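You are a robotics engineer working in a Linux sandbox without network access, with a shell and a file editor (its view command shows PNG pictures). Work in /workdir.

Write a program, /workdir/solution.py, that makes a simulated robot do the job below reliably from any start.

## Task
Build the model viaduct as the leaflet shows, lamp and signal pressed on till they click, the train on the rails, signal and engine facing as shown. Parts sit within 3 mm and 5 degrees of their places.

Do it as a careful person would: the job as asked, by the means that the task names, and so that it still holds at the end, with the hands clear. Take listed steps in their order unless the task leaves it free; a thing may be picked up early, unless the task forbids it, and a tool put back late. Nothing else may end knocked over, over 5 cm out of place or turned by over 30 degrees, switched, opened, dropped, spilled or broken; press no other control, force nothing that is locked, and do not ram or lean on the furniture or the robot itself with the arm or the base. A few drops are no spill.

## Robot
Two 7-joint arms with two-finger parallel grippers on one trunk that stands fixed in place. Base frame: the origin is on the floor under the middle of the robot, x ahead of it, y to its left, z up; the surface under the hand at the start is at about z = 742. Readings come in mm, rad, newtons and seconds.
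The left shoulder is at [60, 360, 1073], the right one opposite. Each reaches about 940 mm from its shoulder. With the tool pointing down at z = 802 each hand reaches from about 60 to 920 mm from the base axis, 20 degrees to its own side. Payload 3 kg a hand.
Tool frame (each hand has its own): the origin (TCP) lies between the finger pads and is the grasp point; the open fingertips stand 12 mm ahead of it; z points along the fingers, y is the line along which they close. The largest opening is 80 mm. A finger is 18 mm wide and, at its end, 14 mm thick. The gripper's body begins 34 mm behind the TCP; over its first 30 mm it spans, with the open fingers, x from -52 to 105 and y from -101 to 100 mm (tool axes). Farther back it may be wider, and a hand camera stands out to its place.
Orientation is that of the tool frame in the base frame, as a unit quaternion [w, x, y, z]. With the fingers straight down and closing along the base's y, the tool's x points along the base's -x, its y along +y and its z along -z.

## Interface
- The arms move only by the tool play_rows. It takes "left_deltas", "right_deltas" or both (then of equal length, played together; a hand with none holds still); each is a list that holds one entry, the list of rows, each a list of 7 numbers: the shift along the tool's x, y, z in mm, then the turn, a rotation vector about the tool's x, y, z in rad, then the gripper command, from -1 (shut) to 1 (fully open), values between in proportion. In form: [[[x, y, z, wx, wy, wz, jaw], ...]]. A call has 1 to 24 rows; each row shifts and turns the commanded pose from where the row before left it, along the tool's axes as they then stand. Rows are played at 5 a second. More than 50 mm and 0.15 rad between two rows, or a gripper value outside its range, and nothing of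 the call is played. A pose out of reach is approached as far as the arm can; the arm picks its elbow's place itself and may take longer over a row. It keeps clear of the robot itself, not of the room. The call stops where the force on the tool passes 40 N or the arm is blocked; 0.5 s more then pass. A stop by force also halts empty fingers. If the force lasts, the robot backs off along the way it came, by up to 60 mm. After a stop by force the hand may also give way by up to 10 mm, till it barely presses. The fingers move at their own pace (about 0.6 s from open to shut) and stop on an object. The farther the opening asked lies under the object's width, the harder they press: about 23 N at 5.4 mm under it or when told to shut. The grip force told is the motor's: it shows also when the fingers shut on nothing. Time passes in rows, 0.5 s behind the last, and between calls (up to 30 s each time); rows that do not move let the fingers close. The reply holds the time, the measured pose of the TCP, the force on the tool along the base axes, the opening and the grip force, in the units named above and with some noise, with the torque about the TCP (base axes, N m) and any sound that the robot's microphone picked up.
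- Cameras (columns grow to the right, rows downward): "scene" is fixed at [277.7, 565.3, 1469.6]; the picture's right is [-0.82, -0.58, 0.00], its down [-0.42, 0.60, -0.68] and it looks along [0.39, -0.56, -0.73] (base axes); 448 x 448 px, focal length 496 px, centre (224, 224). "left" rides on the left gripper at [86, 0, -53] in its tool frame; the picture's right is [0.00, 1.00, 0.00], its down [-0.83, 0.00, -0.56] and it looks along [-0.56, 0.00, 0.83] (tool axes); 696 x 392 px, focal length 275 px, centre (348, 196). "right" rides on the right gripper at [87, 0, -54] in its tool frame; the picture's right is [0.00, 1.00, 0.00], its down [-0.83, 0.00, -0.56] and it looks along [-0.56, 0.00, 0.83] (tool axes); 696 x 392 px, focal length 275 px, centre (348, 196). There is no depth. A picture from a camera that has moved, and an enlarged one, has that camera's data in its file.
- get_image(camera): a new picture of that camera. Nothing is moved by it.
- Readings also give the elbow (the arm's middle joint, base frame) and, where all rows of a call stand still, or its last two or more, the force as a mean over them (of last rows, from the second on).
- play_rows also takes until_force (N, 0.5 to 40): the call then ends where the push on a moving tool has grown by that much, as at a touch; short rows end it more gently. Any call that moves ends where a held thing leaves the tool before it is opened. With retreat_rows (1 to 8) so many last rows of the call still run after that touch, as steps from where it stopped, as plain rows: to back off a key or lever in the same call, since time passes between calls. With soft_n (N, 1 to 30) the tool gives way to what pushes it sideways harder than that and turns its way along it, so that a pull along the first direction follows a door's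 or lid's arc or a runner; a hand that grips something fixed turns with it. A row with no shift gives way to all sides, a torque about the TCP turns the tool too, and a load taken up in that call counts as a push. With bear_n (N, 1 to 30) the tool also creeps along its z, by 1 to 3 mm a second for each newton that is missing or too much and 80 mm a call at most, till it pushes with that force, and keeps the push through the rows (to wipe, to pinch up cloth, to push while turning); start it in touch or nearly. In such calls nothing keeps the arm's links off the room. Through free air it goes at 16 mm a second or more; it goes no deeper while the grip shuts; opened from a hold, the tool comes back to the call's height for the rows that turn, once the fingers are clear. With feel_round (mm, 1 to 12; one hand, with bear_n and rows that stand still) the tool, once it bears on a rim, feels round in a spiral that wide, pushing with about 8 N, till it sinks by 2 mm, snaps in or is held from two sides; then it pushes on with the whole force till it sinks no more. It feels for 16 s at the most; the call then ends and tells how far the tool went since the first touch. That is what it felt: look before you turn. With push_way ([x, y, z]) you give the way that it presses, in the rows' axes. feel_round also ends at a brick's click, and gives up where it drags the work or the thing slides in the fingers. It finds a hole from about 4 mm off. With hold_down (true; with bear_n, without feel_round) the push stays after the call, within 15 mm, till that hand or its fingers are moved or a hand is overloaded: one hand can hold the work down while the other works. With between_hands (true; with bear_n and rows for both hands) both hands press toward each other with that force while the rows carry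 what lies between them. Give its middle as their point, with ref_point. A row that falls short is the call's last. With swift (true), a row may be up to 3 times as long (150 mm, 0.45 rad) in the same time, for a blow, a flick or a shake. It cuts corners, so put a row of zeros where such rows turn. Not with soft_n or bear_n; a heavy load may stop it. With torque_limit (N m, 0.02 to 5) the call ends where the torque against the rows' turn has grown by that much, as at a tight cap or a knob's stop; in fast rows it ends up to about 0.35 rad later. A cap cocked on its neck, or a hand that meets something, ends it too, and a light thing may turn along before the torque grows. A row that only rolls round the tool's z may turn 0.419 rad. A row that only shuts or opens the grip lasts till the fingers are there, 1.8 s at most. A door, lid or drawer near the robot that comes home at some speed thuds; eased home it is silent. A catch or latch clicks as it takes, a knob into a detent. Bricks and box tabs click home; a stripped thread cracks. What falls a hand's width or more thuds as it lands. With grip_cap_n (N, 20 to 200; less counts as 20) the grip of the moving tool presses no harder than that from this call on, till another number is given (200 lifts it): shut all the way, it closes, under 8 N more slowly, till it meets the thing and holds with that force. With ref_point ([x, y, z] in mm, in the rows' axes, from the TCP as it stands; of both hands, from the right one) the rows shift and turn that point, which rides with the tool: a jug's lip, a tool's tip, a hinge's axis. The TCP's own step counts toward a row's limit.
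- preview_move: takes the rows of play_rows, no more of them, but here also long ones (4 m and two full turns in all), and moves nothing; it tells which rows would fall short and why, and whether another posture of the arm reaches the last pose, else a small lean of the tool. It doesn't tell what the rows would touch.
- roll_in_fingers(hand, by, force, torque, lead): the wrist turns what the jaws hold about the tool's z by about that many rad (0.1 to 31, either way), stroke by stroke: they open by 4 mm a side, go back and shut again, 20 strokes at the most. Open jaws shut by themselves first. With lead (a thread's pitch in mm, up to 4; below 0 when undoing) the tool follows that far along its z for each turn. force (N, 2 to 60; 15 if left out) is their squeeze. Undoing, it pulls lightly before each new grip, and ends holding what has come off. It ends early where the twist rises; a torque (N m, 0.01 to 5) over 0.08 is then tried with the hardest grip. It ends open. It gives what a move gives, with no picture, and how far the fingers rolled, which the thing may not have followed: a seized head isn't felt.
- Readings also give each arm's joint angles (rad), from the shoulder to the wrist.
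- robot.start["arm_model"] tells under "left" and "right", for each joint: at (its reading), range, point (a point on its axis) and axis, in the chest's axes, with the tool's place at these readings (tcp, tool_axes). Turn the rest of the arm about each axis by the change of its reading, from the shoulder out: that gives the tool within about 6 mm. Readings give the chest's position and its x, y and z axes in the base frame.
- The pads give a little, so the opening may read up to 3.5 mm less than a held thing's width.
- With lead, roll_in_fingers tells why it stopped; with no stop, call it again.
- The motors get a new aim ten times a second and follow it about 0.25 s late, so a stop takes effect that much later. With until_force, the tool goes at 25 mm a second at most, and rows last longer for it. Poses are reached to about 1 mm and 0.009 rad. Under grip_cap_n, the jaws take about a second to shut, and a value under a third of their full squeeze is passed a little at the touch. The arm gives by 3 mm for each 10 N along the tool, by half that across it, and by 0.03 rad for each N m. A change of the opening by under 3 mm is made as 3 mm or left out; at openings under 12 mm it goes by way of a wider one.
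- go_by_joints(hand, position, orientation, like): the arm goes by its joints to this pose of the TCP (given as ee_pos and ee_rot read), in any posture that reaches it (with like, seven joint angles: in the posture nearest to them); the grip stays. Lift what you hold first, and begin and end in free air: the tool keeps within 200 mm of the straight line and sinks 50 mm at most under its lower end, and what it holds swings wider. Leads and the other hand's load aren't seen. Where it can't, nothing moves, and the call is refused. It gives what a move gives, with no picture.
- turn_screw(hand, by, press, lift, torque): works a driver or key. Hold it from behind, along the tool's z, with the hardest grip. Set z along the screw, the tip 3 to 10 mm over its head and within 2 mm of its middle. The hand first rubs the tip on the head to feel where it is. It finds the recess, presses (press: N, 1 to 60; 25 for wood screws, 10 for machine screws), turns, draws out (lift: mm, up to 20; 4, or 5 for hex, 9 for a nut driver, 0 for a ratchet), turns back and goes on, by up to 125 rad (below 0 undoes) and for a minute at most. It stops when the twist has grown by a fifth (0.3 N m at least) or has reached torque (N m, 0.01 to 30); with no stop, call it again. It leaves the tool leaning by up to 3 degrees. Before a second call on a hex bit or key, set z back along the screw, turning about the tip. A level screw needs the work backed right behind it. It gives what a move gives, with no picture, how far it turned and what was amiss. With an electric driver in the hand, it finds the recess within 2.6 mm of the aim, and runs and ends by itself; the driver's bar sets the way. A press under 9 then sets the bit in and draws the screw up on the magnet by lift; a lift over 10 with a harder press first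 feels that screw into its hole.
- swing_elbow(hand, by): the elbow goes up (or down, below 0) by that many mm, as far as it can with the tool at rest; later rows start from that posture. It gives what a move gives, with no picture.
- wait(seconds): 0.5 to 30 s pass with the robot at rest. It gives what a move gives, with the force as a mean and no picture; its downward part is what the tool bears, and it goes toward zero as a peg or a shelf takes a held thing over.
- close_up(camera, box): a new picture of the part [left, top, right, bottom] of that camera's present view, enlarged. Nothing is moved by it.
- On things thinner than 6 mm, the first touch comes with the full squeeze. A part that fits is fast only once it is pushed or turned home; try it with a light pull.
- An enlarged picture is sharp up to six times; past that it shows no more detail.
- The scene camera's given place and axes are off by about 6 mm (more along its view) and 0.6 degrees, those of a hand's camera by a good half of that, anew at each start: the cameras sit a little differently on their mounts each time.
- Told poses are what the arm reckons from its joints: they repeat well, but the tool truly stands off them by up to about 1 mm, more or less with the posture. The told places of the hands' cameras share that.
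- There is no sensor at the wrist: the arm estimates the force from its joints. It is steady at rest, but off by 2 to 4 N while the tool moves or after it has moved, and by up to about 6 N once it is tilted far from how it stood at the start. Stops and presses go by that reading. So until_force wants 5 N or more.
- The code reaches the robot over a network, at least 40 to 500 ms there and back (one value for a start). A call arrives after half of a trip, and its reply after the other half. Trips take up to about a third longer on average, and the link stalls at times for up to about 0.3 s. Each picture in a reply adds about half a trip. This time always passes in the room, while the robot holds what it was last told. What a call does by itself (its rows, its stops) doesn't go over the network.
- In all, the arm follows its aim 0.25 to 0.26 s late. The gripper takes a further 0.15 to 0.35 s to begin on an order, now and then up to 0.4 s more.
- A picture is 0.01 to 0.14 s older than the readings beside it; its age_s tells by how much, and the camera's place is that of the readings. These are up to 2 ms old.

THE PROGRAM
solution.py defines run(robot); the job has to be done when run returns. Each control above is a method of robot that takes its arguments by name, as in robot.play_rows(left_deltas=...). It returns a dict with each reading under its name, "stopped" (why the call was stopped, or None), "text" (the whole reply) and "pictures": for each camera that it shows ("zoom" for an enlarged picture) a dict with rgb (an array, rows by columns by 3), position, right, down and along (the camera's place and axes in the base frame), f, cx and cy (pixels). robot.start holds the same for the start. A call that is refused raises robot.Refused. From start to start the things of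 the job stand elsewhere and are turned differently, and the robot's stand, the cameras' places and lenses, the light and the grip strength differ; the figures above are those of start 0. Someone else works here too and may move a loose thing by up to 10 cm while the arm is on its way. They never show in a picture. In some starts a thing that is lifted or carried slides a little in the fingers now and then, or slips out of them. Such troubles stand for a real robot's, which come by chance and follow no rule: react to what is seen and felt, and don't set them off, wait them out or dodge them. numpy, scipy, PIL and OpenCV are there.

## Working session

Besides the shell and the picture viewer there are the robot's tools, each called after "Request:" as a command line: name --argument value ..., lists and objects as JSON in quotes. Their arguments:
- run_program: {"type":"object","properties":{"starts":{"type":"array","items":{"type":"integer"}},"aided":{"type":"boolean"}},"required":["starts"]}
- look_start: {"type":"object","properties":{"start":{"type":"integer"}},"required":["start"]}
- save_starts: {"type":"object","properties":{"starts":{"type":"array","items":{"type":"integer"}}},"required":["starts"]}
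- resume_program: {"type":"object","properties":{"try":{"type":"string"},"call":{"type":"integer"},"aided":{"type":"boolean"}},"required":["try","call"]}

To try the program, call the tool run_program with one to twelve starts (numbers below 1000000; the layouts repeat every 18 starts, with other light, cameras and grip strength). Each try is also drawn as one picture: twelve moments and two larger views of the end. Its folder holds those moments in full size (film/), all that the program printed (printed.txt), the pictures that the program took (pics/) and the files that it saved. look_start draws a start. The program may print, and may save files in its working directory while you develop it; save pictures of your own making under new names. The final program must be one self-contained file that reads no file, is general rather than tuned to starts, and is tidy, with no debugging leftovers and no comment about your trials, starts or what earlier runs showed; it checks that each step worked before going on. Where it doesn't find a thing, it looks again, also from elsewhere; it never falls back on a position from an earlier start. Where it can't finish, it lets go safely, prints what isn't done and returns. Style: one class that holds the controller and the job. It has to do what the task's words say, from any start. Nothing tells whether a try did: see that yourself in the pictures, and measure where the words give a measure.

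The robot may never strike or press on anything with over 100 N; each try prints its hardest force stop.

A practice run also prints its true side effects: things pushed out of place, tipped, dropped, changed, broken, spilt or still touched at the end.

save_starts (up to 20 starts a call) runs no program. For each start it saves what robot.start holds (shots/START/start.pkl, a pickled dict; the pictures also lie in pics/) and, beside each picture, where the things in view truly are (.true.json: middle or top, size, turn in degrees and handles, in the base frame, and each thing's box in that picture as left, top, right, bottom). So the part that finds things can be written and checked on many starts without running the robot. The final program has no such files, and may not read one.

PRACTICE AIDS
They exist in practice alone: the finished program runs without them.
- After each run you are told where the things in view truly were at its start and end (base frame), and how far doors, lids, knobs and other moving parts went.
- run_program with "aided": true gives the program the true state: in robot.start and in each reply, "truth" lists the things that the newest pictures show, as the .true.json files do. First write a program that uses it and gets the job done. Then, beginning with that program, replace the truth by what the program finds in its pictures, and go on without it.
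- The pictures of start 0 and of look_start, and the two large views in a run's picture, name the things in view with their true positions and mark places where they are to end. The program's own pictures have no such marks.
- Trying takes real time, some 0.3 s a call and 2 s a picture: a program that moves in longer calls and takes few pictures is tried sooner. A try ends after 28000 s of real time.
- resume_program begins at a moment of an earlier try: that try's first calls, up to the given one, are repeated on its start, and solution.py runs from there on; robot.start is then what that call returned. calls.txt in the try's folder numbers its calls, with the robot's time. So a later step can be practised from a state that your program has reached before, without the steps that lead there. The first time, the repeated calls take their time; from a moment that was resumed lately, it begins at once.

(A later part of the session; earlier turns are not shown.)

View /workdir/v/fit.png

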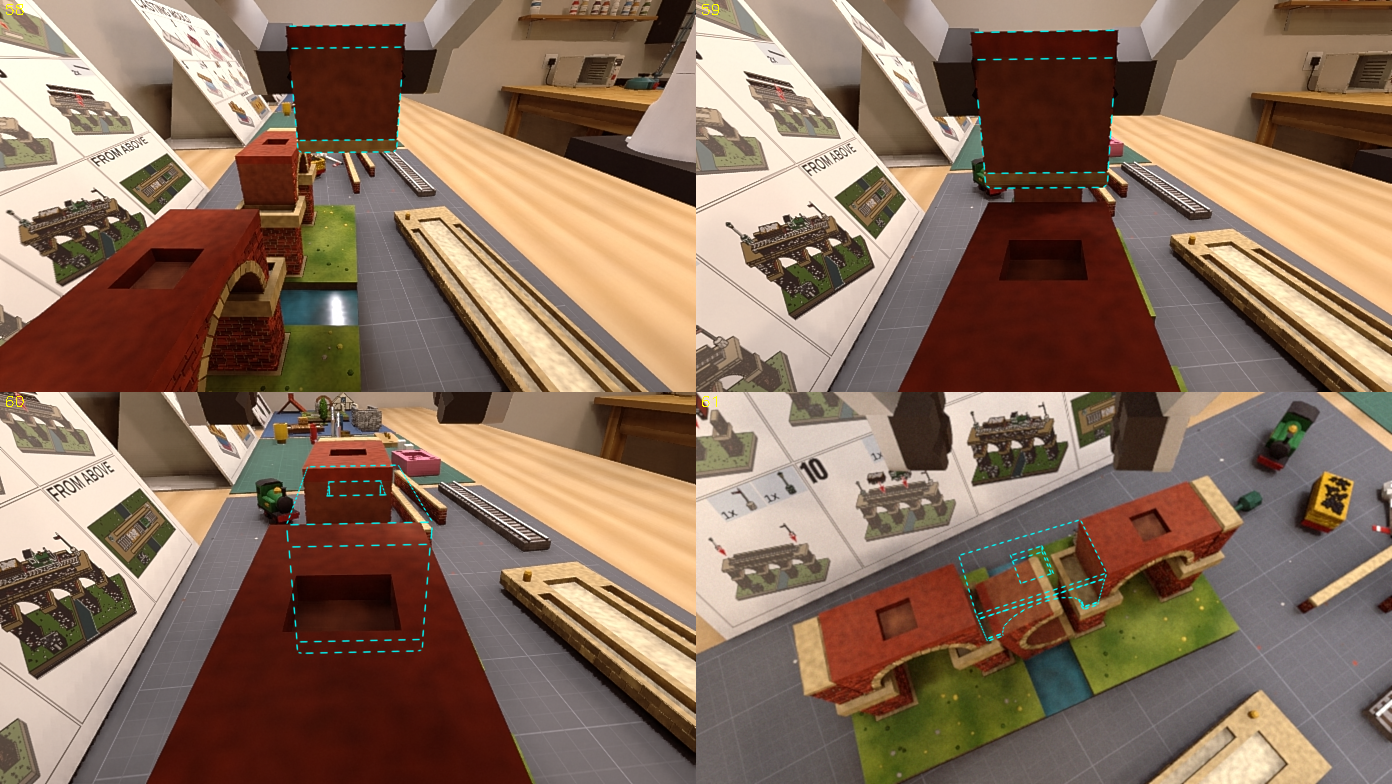

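```bash
cd /workdir && sed -n 330,700p src/60_job.py
```

```text
                return slanted, above
            self.find_bench()
        raise RuntimeError('the base cannot be measured')

    def survey(self):
        self.find_bench()
        slanted, above = (left + right for left, right in zip(*map(self.calibrate_camera, HANDS)))
        self.find_all(above, above + slanted)
        self.follow_hints(0)
        if self.lost():
            self.search_in(self.sweep('left', 25) + self.sweep('right', 25), BENCH)
        note_world(self) #D

    def find_all(self, above, views):
        layer = cache(partial(plan_layer, above, BENCH))
        self.mat = find_mat(layer, BENCH)
        leaflets = find_leaflets(layer, BENCH, self.mat)
        area = self.mat + (-110, -50, 50, 50)
        layer = cache(partial(plan_layer, above, area))
        self.find_lost(views, layer, area, usual=True)
        self.find_lost(views, layer, area)
        self.fixtures = np.vstack([leaflets, find_strangers(above, self.things(), self.mat)])

    def find_lost(self, views, layer, area, usual=False, level=TABLE_Z):
        """Searches the pictures for parts never seen, lying in their usual way, or for all lost parts, lying in any.

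        Matches that are too poor to rely on are kept as hints.
        """
        for large in (True, False):
            lost = [part for part in self.lost() if (part.kind.name in ('deck', 'arch', 'track')) == large
                    and (part.last_seen is None or not usual)]
            found = []
            for name in sorted({part.kind.name for part in lost}):
                kind = self.kit[name]
                rests = [rest for rest in kind.rests if not usual or (rest[2, 2] > 0.9) != (name in POSTS)]
                wanted = sum(part.kind is kind for part in lost)
                found += search(views, layer, area, kind, rests, self.things(), level, 2 + wanted)
            found = [(sureness - 0.07 * self.times_fooled(kind, frame), kind, frame) for sureness, kind, frame in found]
            for sureness, kind, frame in sorted(found, key=lambda item: -item[0]):
                part = next((part for part in lost if part.kind is kind and part.frame is None), None)
                if part and not overlaps(kind, frame, self.things()):
                    if sureness > (SURE + 0.1 * (kind.radius > 70) if usual else VERY_SURE + 0.15):
                        near = best_views(views, frame[:3, 3], 4)
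                        part.frame = settle_lengthwise(near, kind, frame, self.things())[0]
                        note('found', kind.name, sureness, part.frame) #D
                    else:
                        self.hints.append((sureness, kind, frame))

    def times_fooled(self, kind, frame):
        """How often a part of this kind was expected at this place and wasn't there."""
        middle = apply(frame, kind.centre)
        return sum(other is kind and np.linalg.norm(middle - spot) < 0.6 * kind.radius for other, spot in self.phantoms)

    def seated(self, views, part, slot, goal):
        """How surely (0 to 1) the pictures show a part in a slot: at the goal, or where they show the slot."""
        frame, sureness = settle(views, part.kind, goal, self.things([part]), 3, loose=3)
        note_fit('built', views[0], part.kind, frame, sureness, goal) #D
        return sureness * (sureness > 0.2 and (sits_at(part.kind, frame, goal)
                                               or sits_at(part.kind, frame, self.measure_model(views, slot))))

    def review(self, views):
        """Checks the model and all parts against the pictures, as far as they show them."""
        near = best_views(views, self.base.frame[:3, 3], 4)
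        if colour_match(near, self.base.kind, self.base.frame, self.things([self.base]))[1] > 0.25:
            self.measure_model(near, self.slots[0])
        for part in self.parts:
            if part.frame is not None and not (part.slot and self.bears_others(part.slot)):
                near = best_views(views, apply(part.frame, part.kind.centre))
                if colour_match(near, part.kind, part.frame, self.things([part]))[1] > 0.55:
                    self.review_part(near, part)

    def review_part(self, views, part):
        enough = SURE + 0.05 if part.kind.name in TRAIN else SURE - 0.08
        for slot in self.slots:
            if slot.kind is part.kind and (slot.part is None or slot.part is part):
                goal = nearest_twin(part.kind, self.base.frame @ slot.place, part.frame)
                if farthest_apart(part.kind, part.frame, goal) < 9 and self.seated(views, part, slot, goal) > enough:
                    part.frame = self.base.frame @ slot.place
                    return
        self.unseat(part)
        part.frame, sureness = settle(views, part.kind, part.frame, self.things([part]))
        note('review', part.kind.name, sureness, part.frame) #D
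        if sureness < SURE - 0.08 + 0.25 * (height_over_table(part.kind, part.frame) > 5):
            self.lose(part)

    def bears_others(self, slot):
        """Whether other built parts keep the slot's part from being lifted out."""
        above = [apply(other.place, other.kind.skin) for other in self.built() if other.place[2, 3] > slot.place[2, 3]]
        return any(gap_between(slot.kind, shifted(slot.place, 3 * Z), cloud, 0) < -1 for cloud in above)

    def look_around(self, spot, swing):
        """Reviews the surroundings of a spot and searches them for lost parts."""
        point = np.r_[spot[:2], TABLE_Z]
        spots = [(point, heading + swing, slant, 360) for heading, slant in ((0, 22), (90, 12), (180, 10), (0, 45))]
        views = self.views_from('left' if point[1] > 0 else 'right', spots, 1.5, 3)
        self.search_in(views, area_about(point, 190), swing)

    def search_in(self, views, area, swing=0):
        """Reviews what the pictures show, and searches them for lost parts: on the table and on the model."""
        self.review(views)
        layer = cache(partial(plan_layer, views, area))
        self.find_lost(views, layer, area, usual=True)
        tops = {slot.place[2, 3] + slot.kind.high[2] for slot in self.built() if slot.kind.name in ('arch', 'track')}
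        for height in (0, self.base.kind.high[2], *sorted(tops)):
            self.find_lost(views, layer, area, level=TABLE_Z + height)
        self.follow_hints(swing)

    def follow_hints(self, swing):
        """Takes a closer look at the one or two places where each lost part is most likely to be."""
        hints, self.hints = sorted(self.hints, key=lambda hint: -hint[0]), []
        for part in self.lost():
            tried = []
            for sureness, kind, frame in hints:
                spot = apply(frame, kind.centre)
                wanted = kind is part.kind and part.frame is None and sureness > (0.08, 0.12, 1)[len(tried)]
                fresh = all(np.linalg.norm(spot[:2] - other[:2]) > 20 + kind.radius / 2 for other in tried)
                if wanted and fresh and not overlaps(kind, frame, self.things()):
                    tried.append(spot)
                    self.look_closely(part, spot, swing, frame)

    def look_closely(self, part, spot, swing, hint=None):
        """Looks for a lost part at a spot from close by: in its slot, or lying or leaning on whatever is there."""
        kind = part.kind
        angles = ((0, 25), (70, 20), (-70, 20), (180, 8), (-30, 48), (30, 55))
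        spots = [(spot, heading + swing, slant, 170 + kind.radius) for heading, slant in angles]
        views = self.views_from('left' if spot[1] > 0 else 'right', spots, 1.4, 4)
        fits = [(0.0, None)]
        for slot in self.slots if views else ():
            goal = self.base.frame @ slot.place
            if slot.kind is kind and not slot.part and np.linalg.norm(apply(goal, kind.centre) - spot) < 25:
                fits.append((1.15 * self.seated(views, part, slot, goal), goal))
        if views and max(sureness for sureness, _ in fits) < VERY_SURE + 0.1:
            fits.append(search_closely(views, kind, spot, self.things(), hint))
        sureness, part.frame = max(fits, key=lambda fit: fit[0])
        note('closely', kind.name, spot, len(views), [round(float(fit[0]), 2) for fit in fits], part.frame) #D
        if sureness < SURE - 0.12:
            self.phantoms.append((kind, spot))
            part.frame = None

    def look_for_lost(self, swing):
        """Looks for each lost part where it was last seen, and if need be all over the bench."""
        for part in self.lost():
            if part.frame is None and part.last_seen is not None and self.on_model(part.last_seen):
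                self.look_closely(part, part.last_seen, swing)
            if part.frame is None and part.last_seen is not None:
                self.look_around(part.last_seen, swing)
        if self.lost():
            self.search_in(self.sweep('left', swing) + self.sweep('right', swing), BENCH, swing)
        if self.lost():
            raise RuntimeError(f'the {self.lost()[0].kind.name} is nowhere to be seen')

    def measure_loose(self, hand, part):
        """Takes a close look at a part that lies about; tells by how many mm it was elsewhere than thought."""
        kind, others = part.kind, self.things([part])
        view = self.look(hand, apply(part.frame, kind.corners))
        frame, sureness = settle_lengthwise([view], kind, part.frame, others, loose=3)
        note_fit('loose', view, kind, frame, sureness, part.frame) #D
        fooled = self.times_fooled(kind, part.frame)
        if sureness < (SURE if fooled % 2 else VERY_SURE + 0.2):
            frame, sureness = better_match(view, kind, frame, sureness, others)
            note('better', sureness, frame) #D
        frame = right_way_up([view], kind, frame, others)
        if sureness < SURE - 0.05 * min(2, fooled):
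            self.doubt(part)
            raise RuntimeError(f'the {kind.name} is not where it was')
        moved = farthest_apart(kind, frame, part.frame)
        part.frame = frame
        return moved

    def measure_load(self, hand, view):
        """Updates how the held part sits in the fingers, unless the picture hardly shows it."""
        load = self.load[hand]
        kind, thought = load.part.kind, view.tool @ load.offset
        if colour_match([view], kind, thought, self.things())[1] < 0.1:
            return

        def worth(fit):
            frame, sureness = fit
            climb = (frame @ inverse(load.offset))[2, 3] - view.tool[2, 3]
            return sureness - min(0.28, 0.03 * farthest_apart(kind, frame, thought)) - 0.12 * max(0, climb - 1)

        fits = [fit_in_hand(view, kind, view.tool @ pose(side * Y) @ load.offset, self.things(), reach)
                for side in (0, -1, 1) for reach in (0, 2.5, 7)]
        if max(map(worth, fits)) < SURE - 0.05:
            guesses = (view.tool @ pose(slide * Z, turn(Y, swing)) @ load.offset
                       for slide in (0, 9) for swing in range(-75, 76, 15))
            fits += [fit_in_hand(view, kind, guess, self.things(), 7) for guess in guesses]
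        frame, sureness = max(fits, key=worth)
        note_fit('load', view, kind, frame, sureness, thought) #D
        if sureness < 0.4 * SURE:
            raise RuntimeError(f'the {kind.name} has shifted in the fingers')
        load.offset = inverse(view.tool) @ frame

    def measure_model(self, views, slot):
        """Updates the model's pose; gives the slot's pose as told by the parts next to it."""
        members = [(self.base.kind, pose())]
        members += [(other.kind, other.place) for other in self.built() if other is not slot]
        others = self.things([self.base, *(other.part for other in self.built())])
        whole = assembly(members)
        for reaches in ((4,), (12, 4), (30, 10, 4)):
            frame = self.base.frame
            for reach in reaches:
                frame = slide_to_edges(views, whole, frame, others, level_moves(whole, reach), reach)
            leeway = stiffness_of((3, 3, 1.5), (0.3, 0.3, 2))
            frame, support, _ = snap_to_edges(views, whole, frame, others, leeway, spreads=(1.2, 0.6))
            if support > 0.45 + 0.05 * (len(reaches) - 1):
                break
        else:
            note_fit('model', views[-1], whole, frame, support, self.base.frame) #D
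            raise RuntimeError('the model is not where it was')
        self.move_model(frame)
        near = [place[2, 3] + form.high[2] > slot.place[2, 3] - 25 for form, place in members]
        others += [(form, frame @ place) for (form, place), close in zip(members, near) if not close]
        supports = assembly([member for member, close in zip(members, near) if close])
        leeway = stiffness_of((0.7, 0.7, 0.5), (0.3, 0.3, 0.5))
        site, support, _ = snap_to_edges(views, supports, frame, others, leeway, spreads=(0.6, 0.3, 0.2))
        note_fit('site', views[-1], supports, site, support, frame) #D
        return site @ slot.place

    # ------------------------------------------------------------ planning

    def cloud_at_turn(self, slot, part):
        """What will stand about the part when the slot's turn has come."""
        earlier = [other for other in self.slots[:slot.number] if not other.part]
        used = [other for other in self.parts if not other.slot and other.kind is not slot.kind
                and any(other.kind is step.kind for step in earlier)]
        return np.vstack([self.cloud([part, *used]),
                          *(apply(self.base.frame @ step.place, step.kind.skin) for step in earlier)])

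    def free_spots(self, kind, cloud, aside=False):
        """Level spots, on the mat or before it, with much room about them, the best first: in the middle, or aside."""
        near, right, far, left = self.mat
        spots = [np.array([x, y, TABLE_Z - 2 * (x < near)])
                 for x in np.arange(near - 115, far - 40, 25) for y in range(-330, 331, 30)
                 if (abs(x - near) > kind.radius or kind.radius > 70)
                 and right + 40 < y < left - 70 - kind.radius and 375 < x < 720]
        cloud = cloud[::5]

        def worth(spot):
            room = (np.linalg.norm(cloud[:, :2] - spot[:2], axis=1) - 0.9 * (cloud[:, 2] - TABLE_Z).clip(0, 80)).min()
            detour = np.hypot(spot[0] - 500, abs(spot[1]) - 250 * aside)
            return min(room, 50 + kind.radius) - (0.3 if aside else 0.12) * detour

        chosen = []
        for spot in sorted(spots, key=worth, reverse=True):
            if all(np.linalg.norm(spot - other) > (50 if kind.name in POSTS else 90) for other in chosen):
                chosen.append(spot)
        return chosen[:14 if kind.name in POSTS else 6]

    def costs_at(self, kind, frame, grasps, cloud, seating=False):
        return grasp_costs(list(self.arms.values()), kind, frame, grasps, cloud, seating)

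    def take_costs(self, part, grasps, cloud):
        takings = [SimpleNamespace(frame=grasp.taking, opening=grasp.opening) for grasp in grasps]
        return self.costs_at(part.kind, part.frame, takings, cloud)

    def options(self, part, slot, grasps):
        """What each hand and grasp costs for taking the part, and for seating it either way round in the slot."""
        kind, later = part.kind, self.cloud_at_turn(slot, part)
        twins = kind.symmetry if kind.name != 'lamp' else [pose()]
        unfit = [seating_cost(kind, grasp) for grasp in grasps]
        seat = [1.5 * self.costs_at(kind, self.base.frame @ slot.place @ twin, grasps, later, True) + unfit
                for twin in twins]
        return SimpleNamespace(part=part, slot=slot, grasps=grasps, twins=twins, seat=np.array(seat), later=later,
                               take=self.take_costs(part, grasps, self.cloud([part])))

    def grasps_for(self, part, slot, makeshift):
        """The part's usual grasps, and if asked for the best makeshift ones too."""
        grasps = grasps_of(part.kind, part.frame)
        if makeshift:
            options = self.options(part, slot, part.kind.pinches())
            grasps += best_for_each_move(part.kind, options.grasps, np.vstack([options.take, *options.seat]))
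        return grasps

    def plan(self, options, spot=None, early=False):
        """The best next move of a part toward its slot, by way of the spot if need be; an early one ends there."""
        part, twins, leave = options.part, options.twins, options.seat.copy()
        unrest = 2 * max(0, self.mishaps[options.slot.number] - 1)
        own = [grasp.cost for grasp in options.grasps] + unrest * self.random.random(len(options.grasps))
        ends = [self.base.frame @ options.slot.place @ twin for twin in twins]
        if spot is not None:
            cloud = np.vstack([self.cloud([part]), options.later]) if early else self.cloud([part])
            stages = stages_at(spot, part.kind, part.frame, cloud)
            between = [self.costs_at(part.kind, stage, options.grasps, cloud) for stage in stages]
            between = np.reshape(between, (-1, *options.take.shape))
            for _ in range(4):
                onward = (between + own + leave.min(0)).min((1, 2), keepdims=True)
                onward = onward.clip(0, 99) if early else onward
                leave = np.concatenate([options.seat, between + REGRASP_COST + onward])
            ends += stages
        leave[:early * len(twins)] = np.inf
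        total = leave + options.take + own
        end, hand, grasp = np.unravel_index(total.argmin(), total.shape)
        twin = twins[end] if end < len(twins) else None
        return SimpleNamespace(cost=total.min(), part=part, slot=options.slot, early=early, hand=HANDS[hand],
                               grasp=options.grasps[grasp], meeting=None, end=ends[end], twin=twin)

    def best_plan(self, parts, slot, early=False):
        """The cheapest next move of any of the parts toward the slot, with usual grasps if they will do; or None."""
        cheapest = partial(min, key=lambda plan: plan.cost)
        post = slot.kind.name in POSTS
        best, enough = SimpleNamespace(cost=np.inf), REGRASP_COST * (3.5 if post else 2.2)
        for makeshift in (False, True)[:1 if post else 2]:
            choices = [self.options(part, slot, self.grasps_for(part, slot, makeshift)) for part in parts]
            choices = [options for options in choices if np.isfinite(options.take.min())]
            best = cheapest([best, *(self.plan(options, early=early) for options in choices)])
            for options in choices if best.cost > REGRASP_COST + 5 else ():
                cloud = np.vstack([self.cloud([options.part]), options.later])
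                for spot in self.free_spots(slot.kind, cloud, early and not post):
                    if not early or post or np.linalg.norm(spot[:2] - options.part.frame[:2, 3]) > 60:
                        best = cheapest(best, self.plan(options, spot, early))
                    if best.cost < enough:
                        return best
            if best.cost < enough:
                break
        if np.isfinite(best.cost):
            return best
        return cheapest(filter(None, (self.plan_hand_over(part, slot) for part in parts)), default=None)

    def plan_hand_over(self, part, slot):
        """A move in which a part that can't be turned upright on the table is passed from one hand to the other."""
        kind, cloud = part.kind, self.cloud([part])
        if part.frame[2, 2] > 0.8 or kind.radius < 70:
            return None
        grasps = kind.pinches()
        own = np.array([grasp.cost for grasp in grasps])
        take = self.costs_at(kind, part.frame, grasps, cloud) + own
        takers = varied(grasps, posture_costs(kind, pose(TABLE_Z * Z), grasps) + own)
        pairs = [(cost + more - 4 * first.frame[:3, 2] @ second.frame[:3, 2], giver, first, second)
                 for giver in (0, 1) for cost, first in varied(grasps, take[giver]) for more, second in takers
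                 if np.linalg.norm(first.frame[:3, 3] - second.frame[:3, 3]) > 60
                 and first.frame[:3, 2] @ second.frame[:3, 2] > -0.993]
        pairs = (pair for pair in sorted(pairs, key=lambda pair: pair[0]) if hands_apart(*pair[2:], 20))
        stages = [stage for spot in self.free_spots(kind, cloud)
                  for stage in stages_at(spot, kind, part.frame, cloud) if stage[2, 2] > 0.9]
        for cost, giver, first, second in islice(pairs, 100):
            meeting = meeting_pose(self.arms.values(), kind, (first, second)[::1 - 2 * giver], cloud)
            if meeting is None:
                continue
            leave = [self.costs_at(kind, stage, [second], cloud)[1 - giver, 0] for stage in stages]
            if np.isfinite(min(leave, default=np.inf)):
                return SimpleNamespace(cost=cost, part=part, slot=slot, early=False, hand=HANDS[giver], grasp=first,
                                       meeting=meeting, second=second, end=stages[np.argmin(leave)], twin=None)
        return None

    def cheapest_take(self, part, cloud):
        grasps = grasps_of(part.kind, part.frame)
        return (self.take_costs(part, grasps, cloud) + [grasp.cost for grasp in grasps]).min()

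    def last_slot_for(self, part):
        return [slot for slot in self.slots if slot.kind is part.kind and not slot.part][-1]

    def move_aside(self, part):
        return self.best_plan([part], self.last_slot_for(part), early=True) if part.early_moves < 3 else None

    def clear_away(self, part, slot):
        return self.best_plan([part], slot) if part.kind is slot.kind else self.move_aside(part)

    def dig_out(self, part):
        """A move that lifts out one of the built parts between which a loose one lies out of reach; or None."""
        if np.isfinite(self.take_costs(part, part.kind.pinches(), self.cloud([part])).min()):
            return None
        free = [slot.part for slot in self.built() if slot.kind.name not in POSTS and not self.bears_others(slot)]
        for group in (*combinations(free, 1), *combinations(free, 2)):
            if np.isfinite(self.cheapest_take(part, self.cloud([part, *group]))):
                slot = group[0].slot
                self.unseat(group[0])
                plan = self.move_aside(group[0])
                if plan:
                    return plan
                self.enter(group[0], slot)
```

```bash
cd /workdir && sed -n 700,1040p src/60_job.py
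```

```text
                self.enter(group[0], slot)
        return None

    def rescue(self, part, slot):
        """A move for a part that has fallen on the model or that the growing model would shut in; else None."""
        if part.pressed:
            return None
        if self.on_model(apply(part.frame, part.kind.centre)):
            return self.clear_away(part, slot) or self.dig_out(part)
        if part.kind is not slot.kind and np.linalg.norm(part.frame[:2, 3] - self.base.frame[:2, 3]) < 330:
            later = self.cheapest_take(part, self.cloud_at_turn(self.last_slot_for(part), part))
            if later > 6 and self.cheapest_take(part, self.cloud([part])) < later - 2:
                return self.move_aside(part)
        return None

    def next_move(self, slot):
        """First any part that is or would be caught in the model, else the slot's own, else one that hems it in."""
        for part in self.loose():
            if plan := self.rescue(part, slot):
                return plan
        for part in self.loose():
            if gap_between(slot.kind, self.base.frame @ slot.place, apply(part.frame, part.kind.skin), 3) < 3:
                if plan := self.clear_away(part, slot):
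                    return plan
                self.doubt(part)
                raise RuntimeError(f'the {part.kind.name} is in the way')
        parts = self.loose(slot.kind)
        if plan := self.best_plan(parts, slot):
            return plan
        neighbours = [(np.linalg.norm(other.frame[:2, 3] - spot) - other.kind.radius, other) for part in parts
                      for spot in (part.frame[:2, 3], (480, 0)) for other in self.loose() if other is not part]
        for distance, other in sorted(neighbours, key=lambda item: item[0]):
            if distance < 130 and (plan := self.move_aside(other)):
                return plan
        for part in parts:
            self.doubt(part)
        raise RuntimeError(f'there is no way to take the {slot.kind.name} to its place')

    # ------------------------------------------------------------ handling

    def take(self, plan):
        """Goes over the part, looks again, and grips it; gives the plan as it then stands."""
        part = plan.part
        for _ in range(4):
            note_plan(plan) #D
            hand, grasp = plan.hand, plan.grasp
            if abs(self.opening[hand] - grasp.opening) > 1:
                self.set_jaws(hand, grasp.opening)
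            self.go(hand, shifted(part.frame @ grasp.taking, 50 * way_off(part.frame @ grasp.taking)))
            if self.measure_loose(hand, part) < 5:
                break
            plan = self.best_plan([part], plan.slot, plan.early)
            if plan is None:
                raise RuntimeError(f'the {part.kind.name} cannot be taken where it now lies')
        else:
            raise RuntimeError(f'the {part.kind.name} does not keep still')
        target = part.frame @ grasp.taking
        self.move(hand, shifted(target, 35 * way_off(target)))
        if not self.feel_toward(hand, target, 7, 5, slack=2):
            self.doubt(part)
            raise RuntimeError(f'the fingers met something on their way to the {part.kind.name}')
        self.load[hand] = self.grip(hand, part, grasp, target)
        part.frame = None
        return plan

    def grip(self, hand, part, grasp, target):
        """Shuts the fingers at a grasp's pose; gives the load that they then hold."""
        self.set_jaws(hand, 0)
        if abs(self.gap(hand) + 1 - grasp.width) > 3.5:
            self.phantoms.append((part.kind, apply(target @ inverse(grasp.taking), part.kind.centre)))
            raise RuntimeError(f'the fingers missed the {part.kind.name}')
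        off_centre = twist_between(pose(), inverse(self.tool(hand)) @ target) * (1, 0, 1, 0, 1, 0)
        return SimpleNamespace(part=part, width=grasp.width, opening=grasp.opening,
                               offset=twisted(inverse(grasp.frame), off_centre, np.zeros(3)))

    def look_at_load(self, hand, around=()):
        """Measures the held part; gives the picture, in which that part now counts as blocking the view."""
        load = self.load[hand]
        view = self.look(hand, np.vstack([apply(self.tool(hand) @ load.offset, load.part.kind.corners), *around]))
        self.measure_load(hand, view)
        view.blockers.append((load.part.kind, view.tool @ load.offset))
        return view

    def release(self, hand):
        self.set_jaws(hand, self.load[hand].opening)
        load = self.load.pop(hand)
        load.part.frame = self.tool(hand) @ load.offset
        self.back_off(hand)

    def set_down(self, hand, frame):
        """Leaves the held part on the table."""
        load = self.load[hand]
        self.go(hand, shifted(frame @ inverse(load.offset), 25 * Z))
        self.look_at_load(hand)
        target = frame @ inverse(load.offset)
        if angle_between(target, self.aim[hand]) > 12:
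            raise RuntimeError(f'the {load.part.kind.name} has swung round in the fingers')
        self.move(hand, shifted(target, 9 * Z))
        self.feel_toward(hand, shifted(target, -7 * Z), 5, 1.5, slack=10)
        wide = min(80, load.opening + 24)
        if crowding(target, wide, self.cloud()) < 2 and height_over_table(fingers(wide), target) > 2:
            load.opening = wide
        self.release(hand)
        load.part.frame = shifted(load.part.frame, (frame[2, 3] - load.part.frame[2, 3]) * Z)

    def hand_over(self, plan):
        """Passes the held part to the other hand."""
        giver, taker = plan.hand, other_hand(plan.hand)
        load = self.load[giver]
        self.go(giver, plan.meeting @ inverse(load.offset))
        self.look_at_load(giver)
        target = self.tool(giver) @ load.offset @ plan.second.frame
        self.set_jaws(taker, plan.second.opening)
        self.travel(taker, target @ pose(-60 * Z))
        self.move(taker, target)
        taken = self.grip(taker, load.part, plan.second, target)
        self.set_jaws(giver, load.opening)
        self.load = {taker: taken}
        self.play(giver, line(self.aim[giver], self.aim[giver] @ pose(-60 * Z), 10))

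    def line_up(self, hand, slot, twin, views, height):
        """Brings the held part to a height over its slot; gives the poses of the part and the tool that seat it."""
        load = self.load[hand]
        goal = self.base.frame @ slot.place @ twin
        for leeway in (2.5, 2.5, 3.2, 4):
            target = shifted(goal @ inverse(load.offset), height * Z)
            if angle_between(target, self.aim[hand]) > 6:
                self.rise(hand, 20)
                self.go(hand, shifted(target, 12 * Z))
            self.move(hand, shifted(target, max(0, self.aim[hand][2, 3] - target[2, 3] - 8) * Z), target)
            around = [apply(goal, slot.kind.corners) + 25 * spread for spread in (X, Y, -X, -Y, -Z)]
            view = self.look_at_load(hand, around)
            held = view.tool @ load.offset
            goal = self.measure_model([*views, view], slot) @ twin
            if slot.kind.name == 'lamp':
                goal = upright_like(goal, held)
            miss = apply(shifted(goal, height * Z), slot.kind.corners) - apply(held, slot.kind.corners)
            note('miss', np.abs(miss).max(0)) #D
            if np.linalg.norm(miss * (1, 1, 0.5), axis=1).max() < leeway:
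                return goal, goal @ inverse(held) @ self.aim[hand]
        raise RuntimeError(f'the {slot.kind.name} will not line up')

    def land(self, hand, target, height, force=7, step=1.5, depth=2.5, slack=3):
        """Lowers the held part from a height at which it is clear of the model; gives how high it comes to rest."""
        if self.aim[hand][2, 3] < target[2, 3] + height - 3:
            self.rise(hand, target[2, 3] + height - self.aim[hand][2, 3])
        self.move(hand, shifted(target, (height - 1.5) * Z))
        self.feel_toward(hand, shifted(target, -depth * Z), force, step, slack)
        note('landed', self.tool(hand)[2, 3] - target[2, 3]) #D
        return self.tool(hand)[2, 3] - target[2, 3]

    def seat(self, hand, slot, target, height):
        """Lowers the held part into its slot, feeling round if it lands high; tells whether it went in."""
        if slot.kind.name in POSTS:
            return self.find_stud(hand, target, height) and self.press_on(hand)
        if slot.kind.name in INLAYS:
            return self.find_groove(hand, target, height)
        first = self.land(hand, target, height)
        sides = (shifted(target, 2.2 * self.base.frame[:3, :3] @ side) for side in (X, -X, Y, -Y))
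        return first < 2 or any(self.land(hand, aim, height) < min(2, first - 0.6) for aim in sides)

    def find_stud(self, hand, target, height):
        self.clicked = False
        sides = [0 * X, *(turn(Z, heading) @ X for heading in (0, 180, 60, 240, 120, 300))]
        return any(self.land(hand, shifted(target, 1.3 * side), height, 6, 1.2, slack=8) < 5.5 for side in sides)

    def find_groove(self, hand, target, height):
        """With one end on the rim a long part lands only a little higher than when it is in: this compares."""
        earlier = []
        for across in (0, 1.8, -1.8):
            for along in (0, 2.4, 0, -2.4, 1.2, -1.2, 3.6, -3.6):
                aim = shifted(target, self.base.frame[:3, :2] @ (along, across))
                landing = self.land(hand, aim, height, depth=5.5, slack=0)
                if landing > 4:
                    break
                if earlier and landing < min(2.2, max(earlier) - 1.3, min(earlier) + 0.6):
                    return True
                earlier.append(landing)
        return False

    def outlooks(self, hand, slot, over):
        """Poses near the one over a slot from which the held part doesn't hide it; a parapet needs a step back."""
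        sides = [side * 55 * over[:3, 1] for side in (1, -1)]
        sides.sort(key=lambda side: np.linalg.norm((over[:3, 3] + side)[:2] - (60, 360 * SIDE[hand])))
        steps = (50, 30, 0) if slot.kind.name == 'parapet' else (0,)
        return [shifted(over, side + step * unit(over[:3, 0] * (1, 1, 0))) for step in steps for side in sides]

    def build_in(self, hand, slot, twin):
        """Carries the held part to its slot, seats it and lets go."""
        load, cloud = self.load[hand], self.cloud()
        goal = self.base.frame @ slot.place @ twin
        clear = (rise for rise in range(11, 60, 2) if gap_between(slot.kind, shifted(goal, rise * Z), cloud, 4) >= 4)
        height = next(clear, 60)
        over = shifted(goal @ inverse(load.offset), (height + 18) * Z)
        self.go(hand, next((tool for tool in self.outlooks(hand, slot, over) if self.way_to(hand, tool, 10)), over))
        views = [self.look_at_load(hand, [apply(goal, 1.5 * slot.kind.corners) - 40 * Z])]
        self.go(hand, shifted(self.measure_model(views, slot) @ twin @ inverse(load.offset), (height + 12) * Z))
        for _ in range(3):
            goal, target = self.line_up(hand, slot, twin, views, height)
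            if self.seat(hand, slot, target, height):
                load.part.pressed = slot.kind.name in POSTS
                self.release(hand)
                return self.check_built_in(hand, slot, load.part, goal)
            self.rise(hand, height)
        raise RuntimeError(f'the {slot.kind.name} does not go in')

    def press_on(self, hand):
        """Presses a post that has found its stud harder and harder; tells whether it clicked home.

        The studs stand outside the deck's supports, so the push is kept leaning toward the model's middle.
        """
        inward = -self.base.frame[:3, 1]
        touch, start, lean = self.tool(hand)[:3, 3], self.aim[hand], np.zeros(3)
        for depth in range(4, 30, 3):
            if self.clicked or np.linalg.norm(self.reading[hand + '_force']) > 33:
                break
            lean += 0.7 * (touch + 0.4 * inward - self.tool(hand)[:3, 3]) * (1, 1, 0) + 0.4 * inward
            lean *= min(1, 0.4 * depth / np.linalg.norm(lean))
            self.feel_toward(hand, shifted(start, lean - depth * Z), 25, 1.2)
            note('press', depth, lean, (self.tool(hand)[:3, 3] - touch) @ self.base.frame[:3, :3]) #D
        self.play(hand, line(self.aim[hand], at_height(start, self.tool(hand)[2, 3] - 0.5), 4))
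        note('pressed', self.clicked, self.tool(hand)[2, 3] - touch[2]) #D
        return self.clicked

    def check_built_in(self, hand, slot, part, goal):
        view = self.look(hand, apply(goal, 1.6 * slot.kind.corners - 0.6 * slot.kind.centre))
        if self.seated([view], part, slot, goal) < VERY_SURE:
            self.lose(part)
            raise RuntimeError(f'the {slot.kind.name} does not sit right')
        self.enter(part, slot)

    # ------------------------------------------------------------ the job

    def advance(self, slot):
        """Moves a part into the slot, or a stage nearer to it."""
        goal = self.base.frame @ slot.place
        for part in self.loose(slot.kind):
            if sits_at(part.kind, part.frame, goal) and part.pressed == (part.kind.name in POSTS):
                return self.enter(part, slot)
            if part.pressed and np.linalg.norm(part.frame[:3, 3] - goal[:3, 3]) < 6:
                raise RuntimeError(f'the {part.kind.name} has clicked on askew')
        self.inspected = False
        plan = self.take(self.next_move(slot))
        plan.part.early_moves += plan.early
        self.rise(plan.hand, 25)
        if plan.meeting is not None:
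            self.hand_over(plan)
            self.set_down(other_hand(plan.hand), plan.end)
        elif plan.twin is None:
            self.set_down(plan.hand, plan.end)
        else:
            self.build_in(plan.hand, slot, plan.twin)

    def inspect(self):
        """Looks the model over from both ends."""
        for end in (-70, 70):
            point = apply(self.base.frame, (end, 0, 125))
            hand = 'left' if point[1] > self.base.frame[1, 3] else 'right'
            self.review(self.views_from(hand, [(point, heading, 25, 210) for heading in (-35, 35)], 1.9))
        self.inspected = True

    def put_away(self, hand):
        """Gets rid of the held part on a free spot: lying as it can rest if possible, else just as it hangs."""
        load = self.load[hand]
        kind, cloud, jaws = load.part.kind, self.cloud(), fingers(load.opening)
        grasp, spots = SimpleNamespace(frame=inverse(load.offset), opening=load.opening), self.free_spots(kind, cloud)
        stages = [stage for spot in spots for stage in stages_at(spot, kind, self.tool(hand) @ load.offset, cloud)]
        costs = [grasp_costs([self.arms[hand]], kind, stage, [grasp], cloud)[0, 0] for stage in stages]
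        targets = [stages[i] @ grasp.frame for i in np.argsort(costs)[:12] if np.isfinite(costs[i])]
        for spot, heading in product(spots, (0, 45, -45, 90, -90)):
            tool = pose(spot, turn(Z, heading) @ turn(Y, 180))
            lowest = min(height_over_table(kind, tool @ load.offset), height_over_table(jaws, tool))
            targets.append(shifted(tool, -lowest * Z))
        target = next((target for target in targets if self.way_to(hand, shifted(target, 12 * Z))), targets[0])
        self.go(hand, shifted(target, 45 * Z))
        spare = min(height_over_table(form, target) for form in (HAND_BODY, jaws))
        self.feel_toward(hand, shifted(target, -min(spare, 20) * Z), 6, 3)
        self.release(hand)
        self.lose(load.part)

    def withdraw(self):
        """Frees the hands from whatever they touch or hold."""
        for hand in HANDS:
            if hand not in self.load and self.opening[hand] == 0:
                self.set_jaws(hand, min(80, self.gap(hand) + 9))
            if hand in self.load:
                self.rise(hand, 25)
                self.put_away(hand)
            elif self.aim[hand][2, 3] < TABLE_Z + 200:
                self.back_off(hand)

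    def recover(self, spot, swing):
        """Clears up after a mishap at a spot, and looks how things stand now."""
        self.withdraw()
        if all(part.last_seen is None for part in self.lost()):
            self.look_around(spot, swing)

    def build(self):
        """Works on the first empty slot till there is none; after a mishap it clears up and looks again first."""
        spot = None
        for _ in range(90):
            number = next((slot.number for slot in self.slots if not slot.part), len(self.slots))
            swing = 25 * self.mishaps[number] - 25
            try:
                note_state(self) if spot is None else 0 #D
                if spot is not None:
                    self.recover(spot, swing)
                    spot = None
                elif number in (len(self.slots) - len(TRAIN), len(self.slots)) and not self.inspected:
                    self.inspect()
                elif number == len(self.slots):
                    return
                elif any(part.kind is self.slots[number].kind or part.last_seen is not None for part in self.lost()):
                    self.look_for_lost(swing)
                else:
                    self.advance(self.slots[number])
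            except self.setbacks as mishap:
                note('MISHAP', mishap) #D
                self.mishaps[number] += 1
                spot = min((self.tool(hand)[:3, 3] for hand in HANDS), key=lambda position: position[2])
                if self.mishaps[number] > 7:
                    raise
        raise RuntimeError('the work gets no further')

    def run(self):
        try:
            self.survey()
            self.build()
        except self.setbacks as mishap:
            missing = ', '.join(slot.kind.name for slot in self.slots if not slot.part)
            print(f'Gave up: {mishap}. Not built in: {missing or "nothing, but the last check is not done"}.')
        for step in (self.withdraw, self.withdraw, *(partial(self.park, hand) for hand in HANDS)):
            try:
                step()
            except self.setbacks as mishap:
                print(f'Could not clear the hands away: {mishap}.')


def run(robot):
    ViaductBuilder(robot).run()
```

```bash
cd /workdir && sed -n 1,203p src/20_kit.py
```

```text
# ---------------------------------------------------------------- the kit
# Each part's origin is the middle of its underside; x runs along the viaduct and z up.

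def base_solids():
    solids = [block(270, 120, (0, 7), 'black'), box((-18, 18), (-60, 60), (7, 8.2), 'water')]
    for side in (-1, 1):
        xs = sorted((18 * side, 135 * side))
        pockets = [(35 * side, 0, 24.8, 40.8), (107 * side, 0, 28.8, 40.8)] + [(-70, -44, 30.8, 20.8)] * (side < 0)
        solids.append(box(xs, (-60, 60), (7, 10), 'earth', 'cream'))
        solids += plate(xs, (-60, 60), (10, 16), pockets, 'earth', 'grass')
    return solids


def pier_solids():
    return [block(24, 40, (0, 4.8), 'stone', chamfer=(1.2, 0)), block(19.8, 35.8, (4.8, 50), 'brick'),
            block(28, 44, (50, 54), 'stone', 'cream'),
            *plate((-14, 14), (-22, 22), (54, 59), [(0, 0, 20.8, 36.8)], 'stone')]


def abutment_solids():
    return [block(28, 40, (0, 4.6), 'stone', chamfer=(1.2, 0)), block(23.8, 35.8, (4.6, 50), 'brick'),
            box((-16, 14), (-22, 22), (50, 54), 'stone', 'pit'),
            *plate((-16, 14), (-22, 22), (54, 59), [(-6.9, 0, 11, 36.8)], 'stone'),
            block(13, 35.9, (59, 90), 'brick', at=(5.45, 0)),
            block(13, 35.9, (90, 94), 'stone', at=(5.45, 0), chamfer=(0, 1.2))]


def hut_solids():
    roof = [(x, y, z) for x in (-15.4, 15.4) for y, z in ((-10.8, 22.2), (10.8, 22.2), (0, 31.1))]
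    return [block(30, 20, (0, 6), 'earth', chamfer=(1, 0)), block(29.6, 19.9, (6, 22.2), 'wall'),
            block(5.4, 20.1, (6, 19), 'door'), solid(roof, 'wall', 'slate')]


def arch_solids():
    solids = [*plate((-34.55, 34.55), (-18, 18), (34.1, 40), [(0, 0, 17.6, 17.6)], 'red')]
    vault = [(25 * np.cos(a), 5 + 25 * np.sin(a)) for a in np.radians(np.linspace(0, 180, 9))]
    for (x0, z0), (x1, z1) in zip(vault, vault[1:]):
        solids.append(solid([(x, y, z) for y in (-17.9, 17.9)
                             for x, low in ((x0, z0), (x1, z1)) for z in (low, 34.1)], 'brick'))
    for side in (-1, 1):
        solids.append(block(9.5, 36, (0, 4.9), 'stone', at=(29.75 * side, 0), chamfer=(1.2, 0)))
        solids.append(block(9.5, 35.8, (4.9, 34.1), 'brick', at=(29.75 * side, 0)))
    return solids


def deck_solids():
    pockets = [(0, 0, 200.8, 25), (0, 21.5, 170.8, 8.6), (0, -21.5, 170.8, 8.6)]
    return [*(block(16, 16, (0, 5), 'stone', at=(x, 0), chamfer=(1.2, 0)) for x in (-70, 0, 70)),
            block(242, 58.2, (5, 11), 'stone', 'cream'), *plate((-121, 121), (-29.1, 29.1), (11, 15), pockets, 'stone'),
            *(lathe([(2.5, 15), (2.5, 20.3), (1.4, 22)], 'brass', (x, 21.5), 12) for x in (-103, 103))]


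def track_solids():
    return [block(200, 24.2, (0, 9), 'ballast', chamfer=(1.2, 0)),
            *(block(200, 2.1, (9, 11.5), 'black', 'steel', at=(0, y)) for y in (-8.1, 8.1))]


def parapet_solids():
    return [block(170, 7.9, (0, 16.4), 'brick', chamfer=(1, 0)), block(170, 8.2, (16.4, 18.4), 'stone')]


def post_foot(paint):
    return [solid(lathe([(7.5, 0), (7.5, 8)], paint).points @ turn(Z, 22.5), paint),
            lathe([(7.5, 8), (7.5, 13), (2.9, 16)], paint)]


def lamp_solids():
    return [*post_foot('dark green'), lathe([(2.45, 16), (2, 38)], 'dark green'),
            lathe([(2.6, 38), (4.7, 45)], 'glass'), lathe([(5.2, 45), (0.8, 49)], 'dark green')]


def signal_solids():
    return [*post_foot('white'), lathe([(2.45, 16), (2, 51.5)], 'white'), lathe([(2.6, 51.5), (0.3, 55.5)], 'black'),
            *(box(xs, (-3.2, -2), (43.6, 48.2), paint)
              for xs, paint in (((-15, -12), 'scarlet'), ((-12, -9.6), 'white'), ((-9.6, 2.6), 'scarlet')))]


def wheels(xs):
    rim = [(6 * np.cos(a), side, 6 + 6 * np.sin(a)) for a in np.radians(range(0, 360, 30)) for side in (-1.2, 1.2)]
    return [solid(np.add((x, y, 0), rim), 'black') for x in xs for y in (-7.5, 7.5)]


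def wagon_solids():
    return [block(43.8, 23.9, (9.2, 12.6), 'black'),
            block(44.2, 23.9, (12.6, 26.4), 'yellow', 'load'), *wheels((-11, 11)),
            *(block(1, 22.2, (6.3, 12.5), 'scarlet', at=(x, 0)) for x in (-21.8, 21.8))]


def engine_solids():
    roof = [(x, side * y, z) for x in (-25.9, -8.9) for side in (-1, 1) for y, z in ((12.4, 36.3), (6.5, 38.7))]
    return [block(52.6, 24, (10.8, 13.6), 'black'), block(30, 12.6, (4, 10.8), 'black'), *wheels((-13, 13)),
            box((-24.7, -9.9), (-12.3, 12.3), (13.6, 36.3), 'green'), solid(roof, 'black'),
            box((-9.9, 14), (-12, 12), (13.6, 23.9), 'green'),
            lathe([(7.6, -9.9), (7.6, 18)], 'green', (0, 23.2), 12, True),
            lathe([(7.6, 18), (7.6, 24.7)], 'black', (0, 23.2), 12, True),
            lathe([(3.8, 29), (3.8, 33.2), (1.9, 35.2)], 'brass', (4, 0)),
            lathe([(2.2, 29), (2.9, 39)], 'black', (21.2, 0)),
            *(block(0.7, 22.1, (7.8, 13.5), 'scarlet', at=(x, 0)) for x in (-26.65, 26.65))]


def resting_poses(form, symmetry):
    """The ways a shape can lie on a flat top, each as a pose with the shape's centre over the origin."""
    hulls = [ConvexHull(s.points) for s in form.solids]
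    mass_centre = np.average([h.points.mean(0) for h in hulls], axis=0, weights=[h.volume for h in hulls])
    facets = ConvexHull(form.corners).equations
    heights = -(facets[:, :3] @ mass_centre + facets[:, 3])
    downs = []
    for down in (-Z, X, -X, Y, -Y, Z):
        for _ in range(20):
            down = facets[np.argmax(facets[:, :3] @ down / heights), :3]
        sole = form.corners[form.corners @ down > (form.corners @ down).max() - 0.3]
        steady = np.ptp(sole, axis=0).max() > 0.25 * np.ptp(form.corners @ down)
        if steady and all(down @ twin[:3, :3] @ other < 0.95 for other in downs for twin in symmetry):
            downs.append(down)
    return [lowered(form, down) for down in downs]


def leaning_poses(form, symmetry):
    """Poses in which a shape stands on one of its edges, as it does when it leans on something."""
    downs = []
    for axis, angle in product((X, Y, Z), np.arange(0, 360, 22.5)):
        down = turn(axis, angle) @ np.roll(axis, 1)
        low = np.ptp(form.corners @ down) < 105
        if low and angle % 90 and all(down @ twin[:3, :3] @ other < 0.98 for other in downs for twin in symmetry):
            downs.append(down)
    return [lowered(form, down) for down in downs]


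def lowered(form, down):
    """The pose in which a direction of a shape points down, its centre over the origin and its lowest point at 0."""
    rotation = Rotation.align_vectors([-Z], [down])[0].as_matrix()
    middle = rotation @ form.centre
    return pose((-middle[0], -middle[1], -(form.corners @ rotation[2]).min()), rotation)


def make_kind(name, solids, fold=1, spacing=4.0):
    """A kind of part: its shape, the turns about z that leave it looking the same, and its ways to lie."""
    kind = shape(solids, spacing)
    kind.name = name
    kind.symmetry = [pose(rotation=turn(Z, 360 * i / fold)) for i in range(fold)]
    kind.rests = resting_poses(kind, kind.symmetry)
    kind.leanings = leaning_poses(kind, kind.symmetry)
    kind.pinches = cache(partial(pinches_of, kind))
    return kind


def make_kit():
    kinds = [make_kind('base', base_solids(), spacing=5),
             make_kind('abutment', abutment_solids()), make_kind('pier', pier_solids(), 2),
             make_kind('hut', hut_solids(), 2, 3), make_kind('arch', arch_solids(), 2),
             make_kind('deck', deck_solids()), make_kind('track', track_solids(), 2),
             make_kind('parapet', parapet_solids(), 2), make_kind('lamp', lamp_solids(), 8, 2.5),
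             make_kind('signal', signal_solids(), spacing=2.5), make_kind('wagon', wagon_solids(), 2, 3),
             make_kind('engine', engine_solids(), spacing=3)]
    return {kind.name: kind for kind in kinds}


# The leaflet's steps in their order: the part, its place on the base, and its turn about z there.
STEPS = [('abutment', (-107, 0, 10), 180), ('abutment', (107, 0, 10), 0),
         ('pier', (-35, 0, 10), 0), ('pier', (35, 0, 10), 0), ('hut', (-70, -44, 10), 0),
         ('arch', (-70, 0, 64), 0), ('arch', (70, 0, 64), 0), ('arch', (0, 0, 64), 0),
         ('deck', (0, 0, 99), 0), ('track', (0, 0, 110), 0),
         ('parapet', (0, 21.5, 109), 0), ('parapet', (0, -21.5, 109), 0),
         ('lamp', (-103, 21.5, 114), 0), ('signal', (103, 21.5, 114), 0),
         ('wagon', (-36, 0, 119.6), 0), ('engine', (36, 0, 119.6), 0)]
POSTS = ('lamp', 'signal')
INLAYS = ('track', 'parapet')
TRAIN = ('wagon', 'engine')


# ---------------------------------------------------------------- the hand, in the tool frame

def finger_solids(gap, grown=0.0):
    """Pad, slanting shank and root of both fingers."""
    sections = [(9, [(12, 0, 14.5), (-8, 0, 15.5)]), (10, [(-6, 8, 14.5), (-23, 17, 26.5)]),
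                (10.5, [(-23, 10.5, 26.5), (-36, 10.5, 26.5)])]
    return [solid([(a * (half + grown), side * (gap / 2 + y), z + grown * (z > 0)) for a in (-1, 1)
                   for z, inner, outer in levels for y in (inner - grown, outer + grown)], 'black')
            for side in (-1, 1) for half, levels in sections]


def hand_body_solids():
    """Palm, the box on its back, the camera on its stalk, and the wrist."""
    camera = [(75, -66), (92, -48), (113, -62), (97, -84), (30, -98), (30, -85)]
    return [solid([(a * x, b * y, z) for x, y, z in ((20, 101, -34), (32, 104, -102))
                   for a in (-1, 1) for b in (-1, 1)], 'white'),
            box((-52, -20), (-17, 17), (-84, -44), 'black'),
            solid([(x, y, z) for x, z in camera for y in (-16, 16)], 'black'),
            lathe([(52, -270), (50, -100)], 'white'), box((0, 80), (-80, 80), (-160, -110), 'white')]


@cache
def fingers(gap, grown=0.0):
    return body(finger_solids(gap, grown))


@cache
def hand_skin(gap):
    return np.vstack([shape(hand_body_solids(), 12).skin, shape(finger_solids(gap), 6).skin])


HAND_BODY = body(hand_body_solids())
LENS = np.array([86.0, 0.0, -53.0])
```

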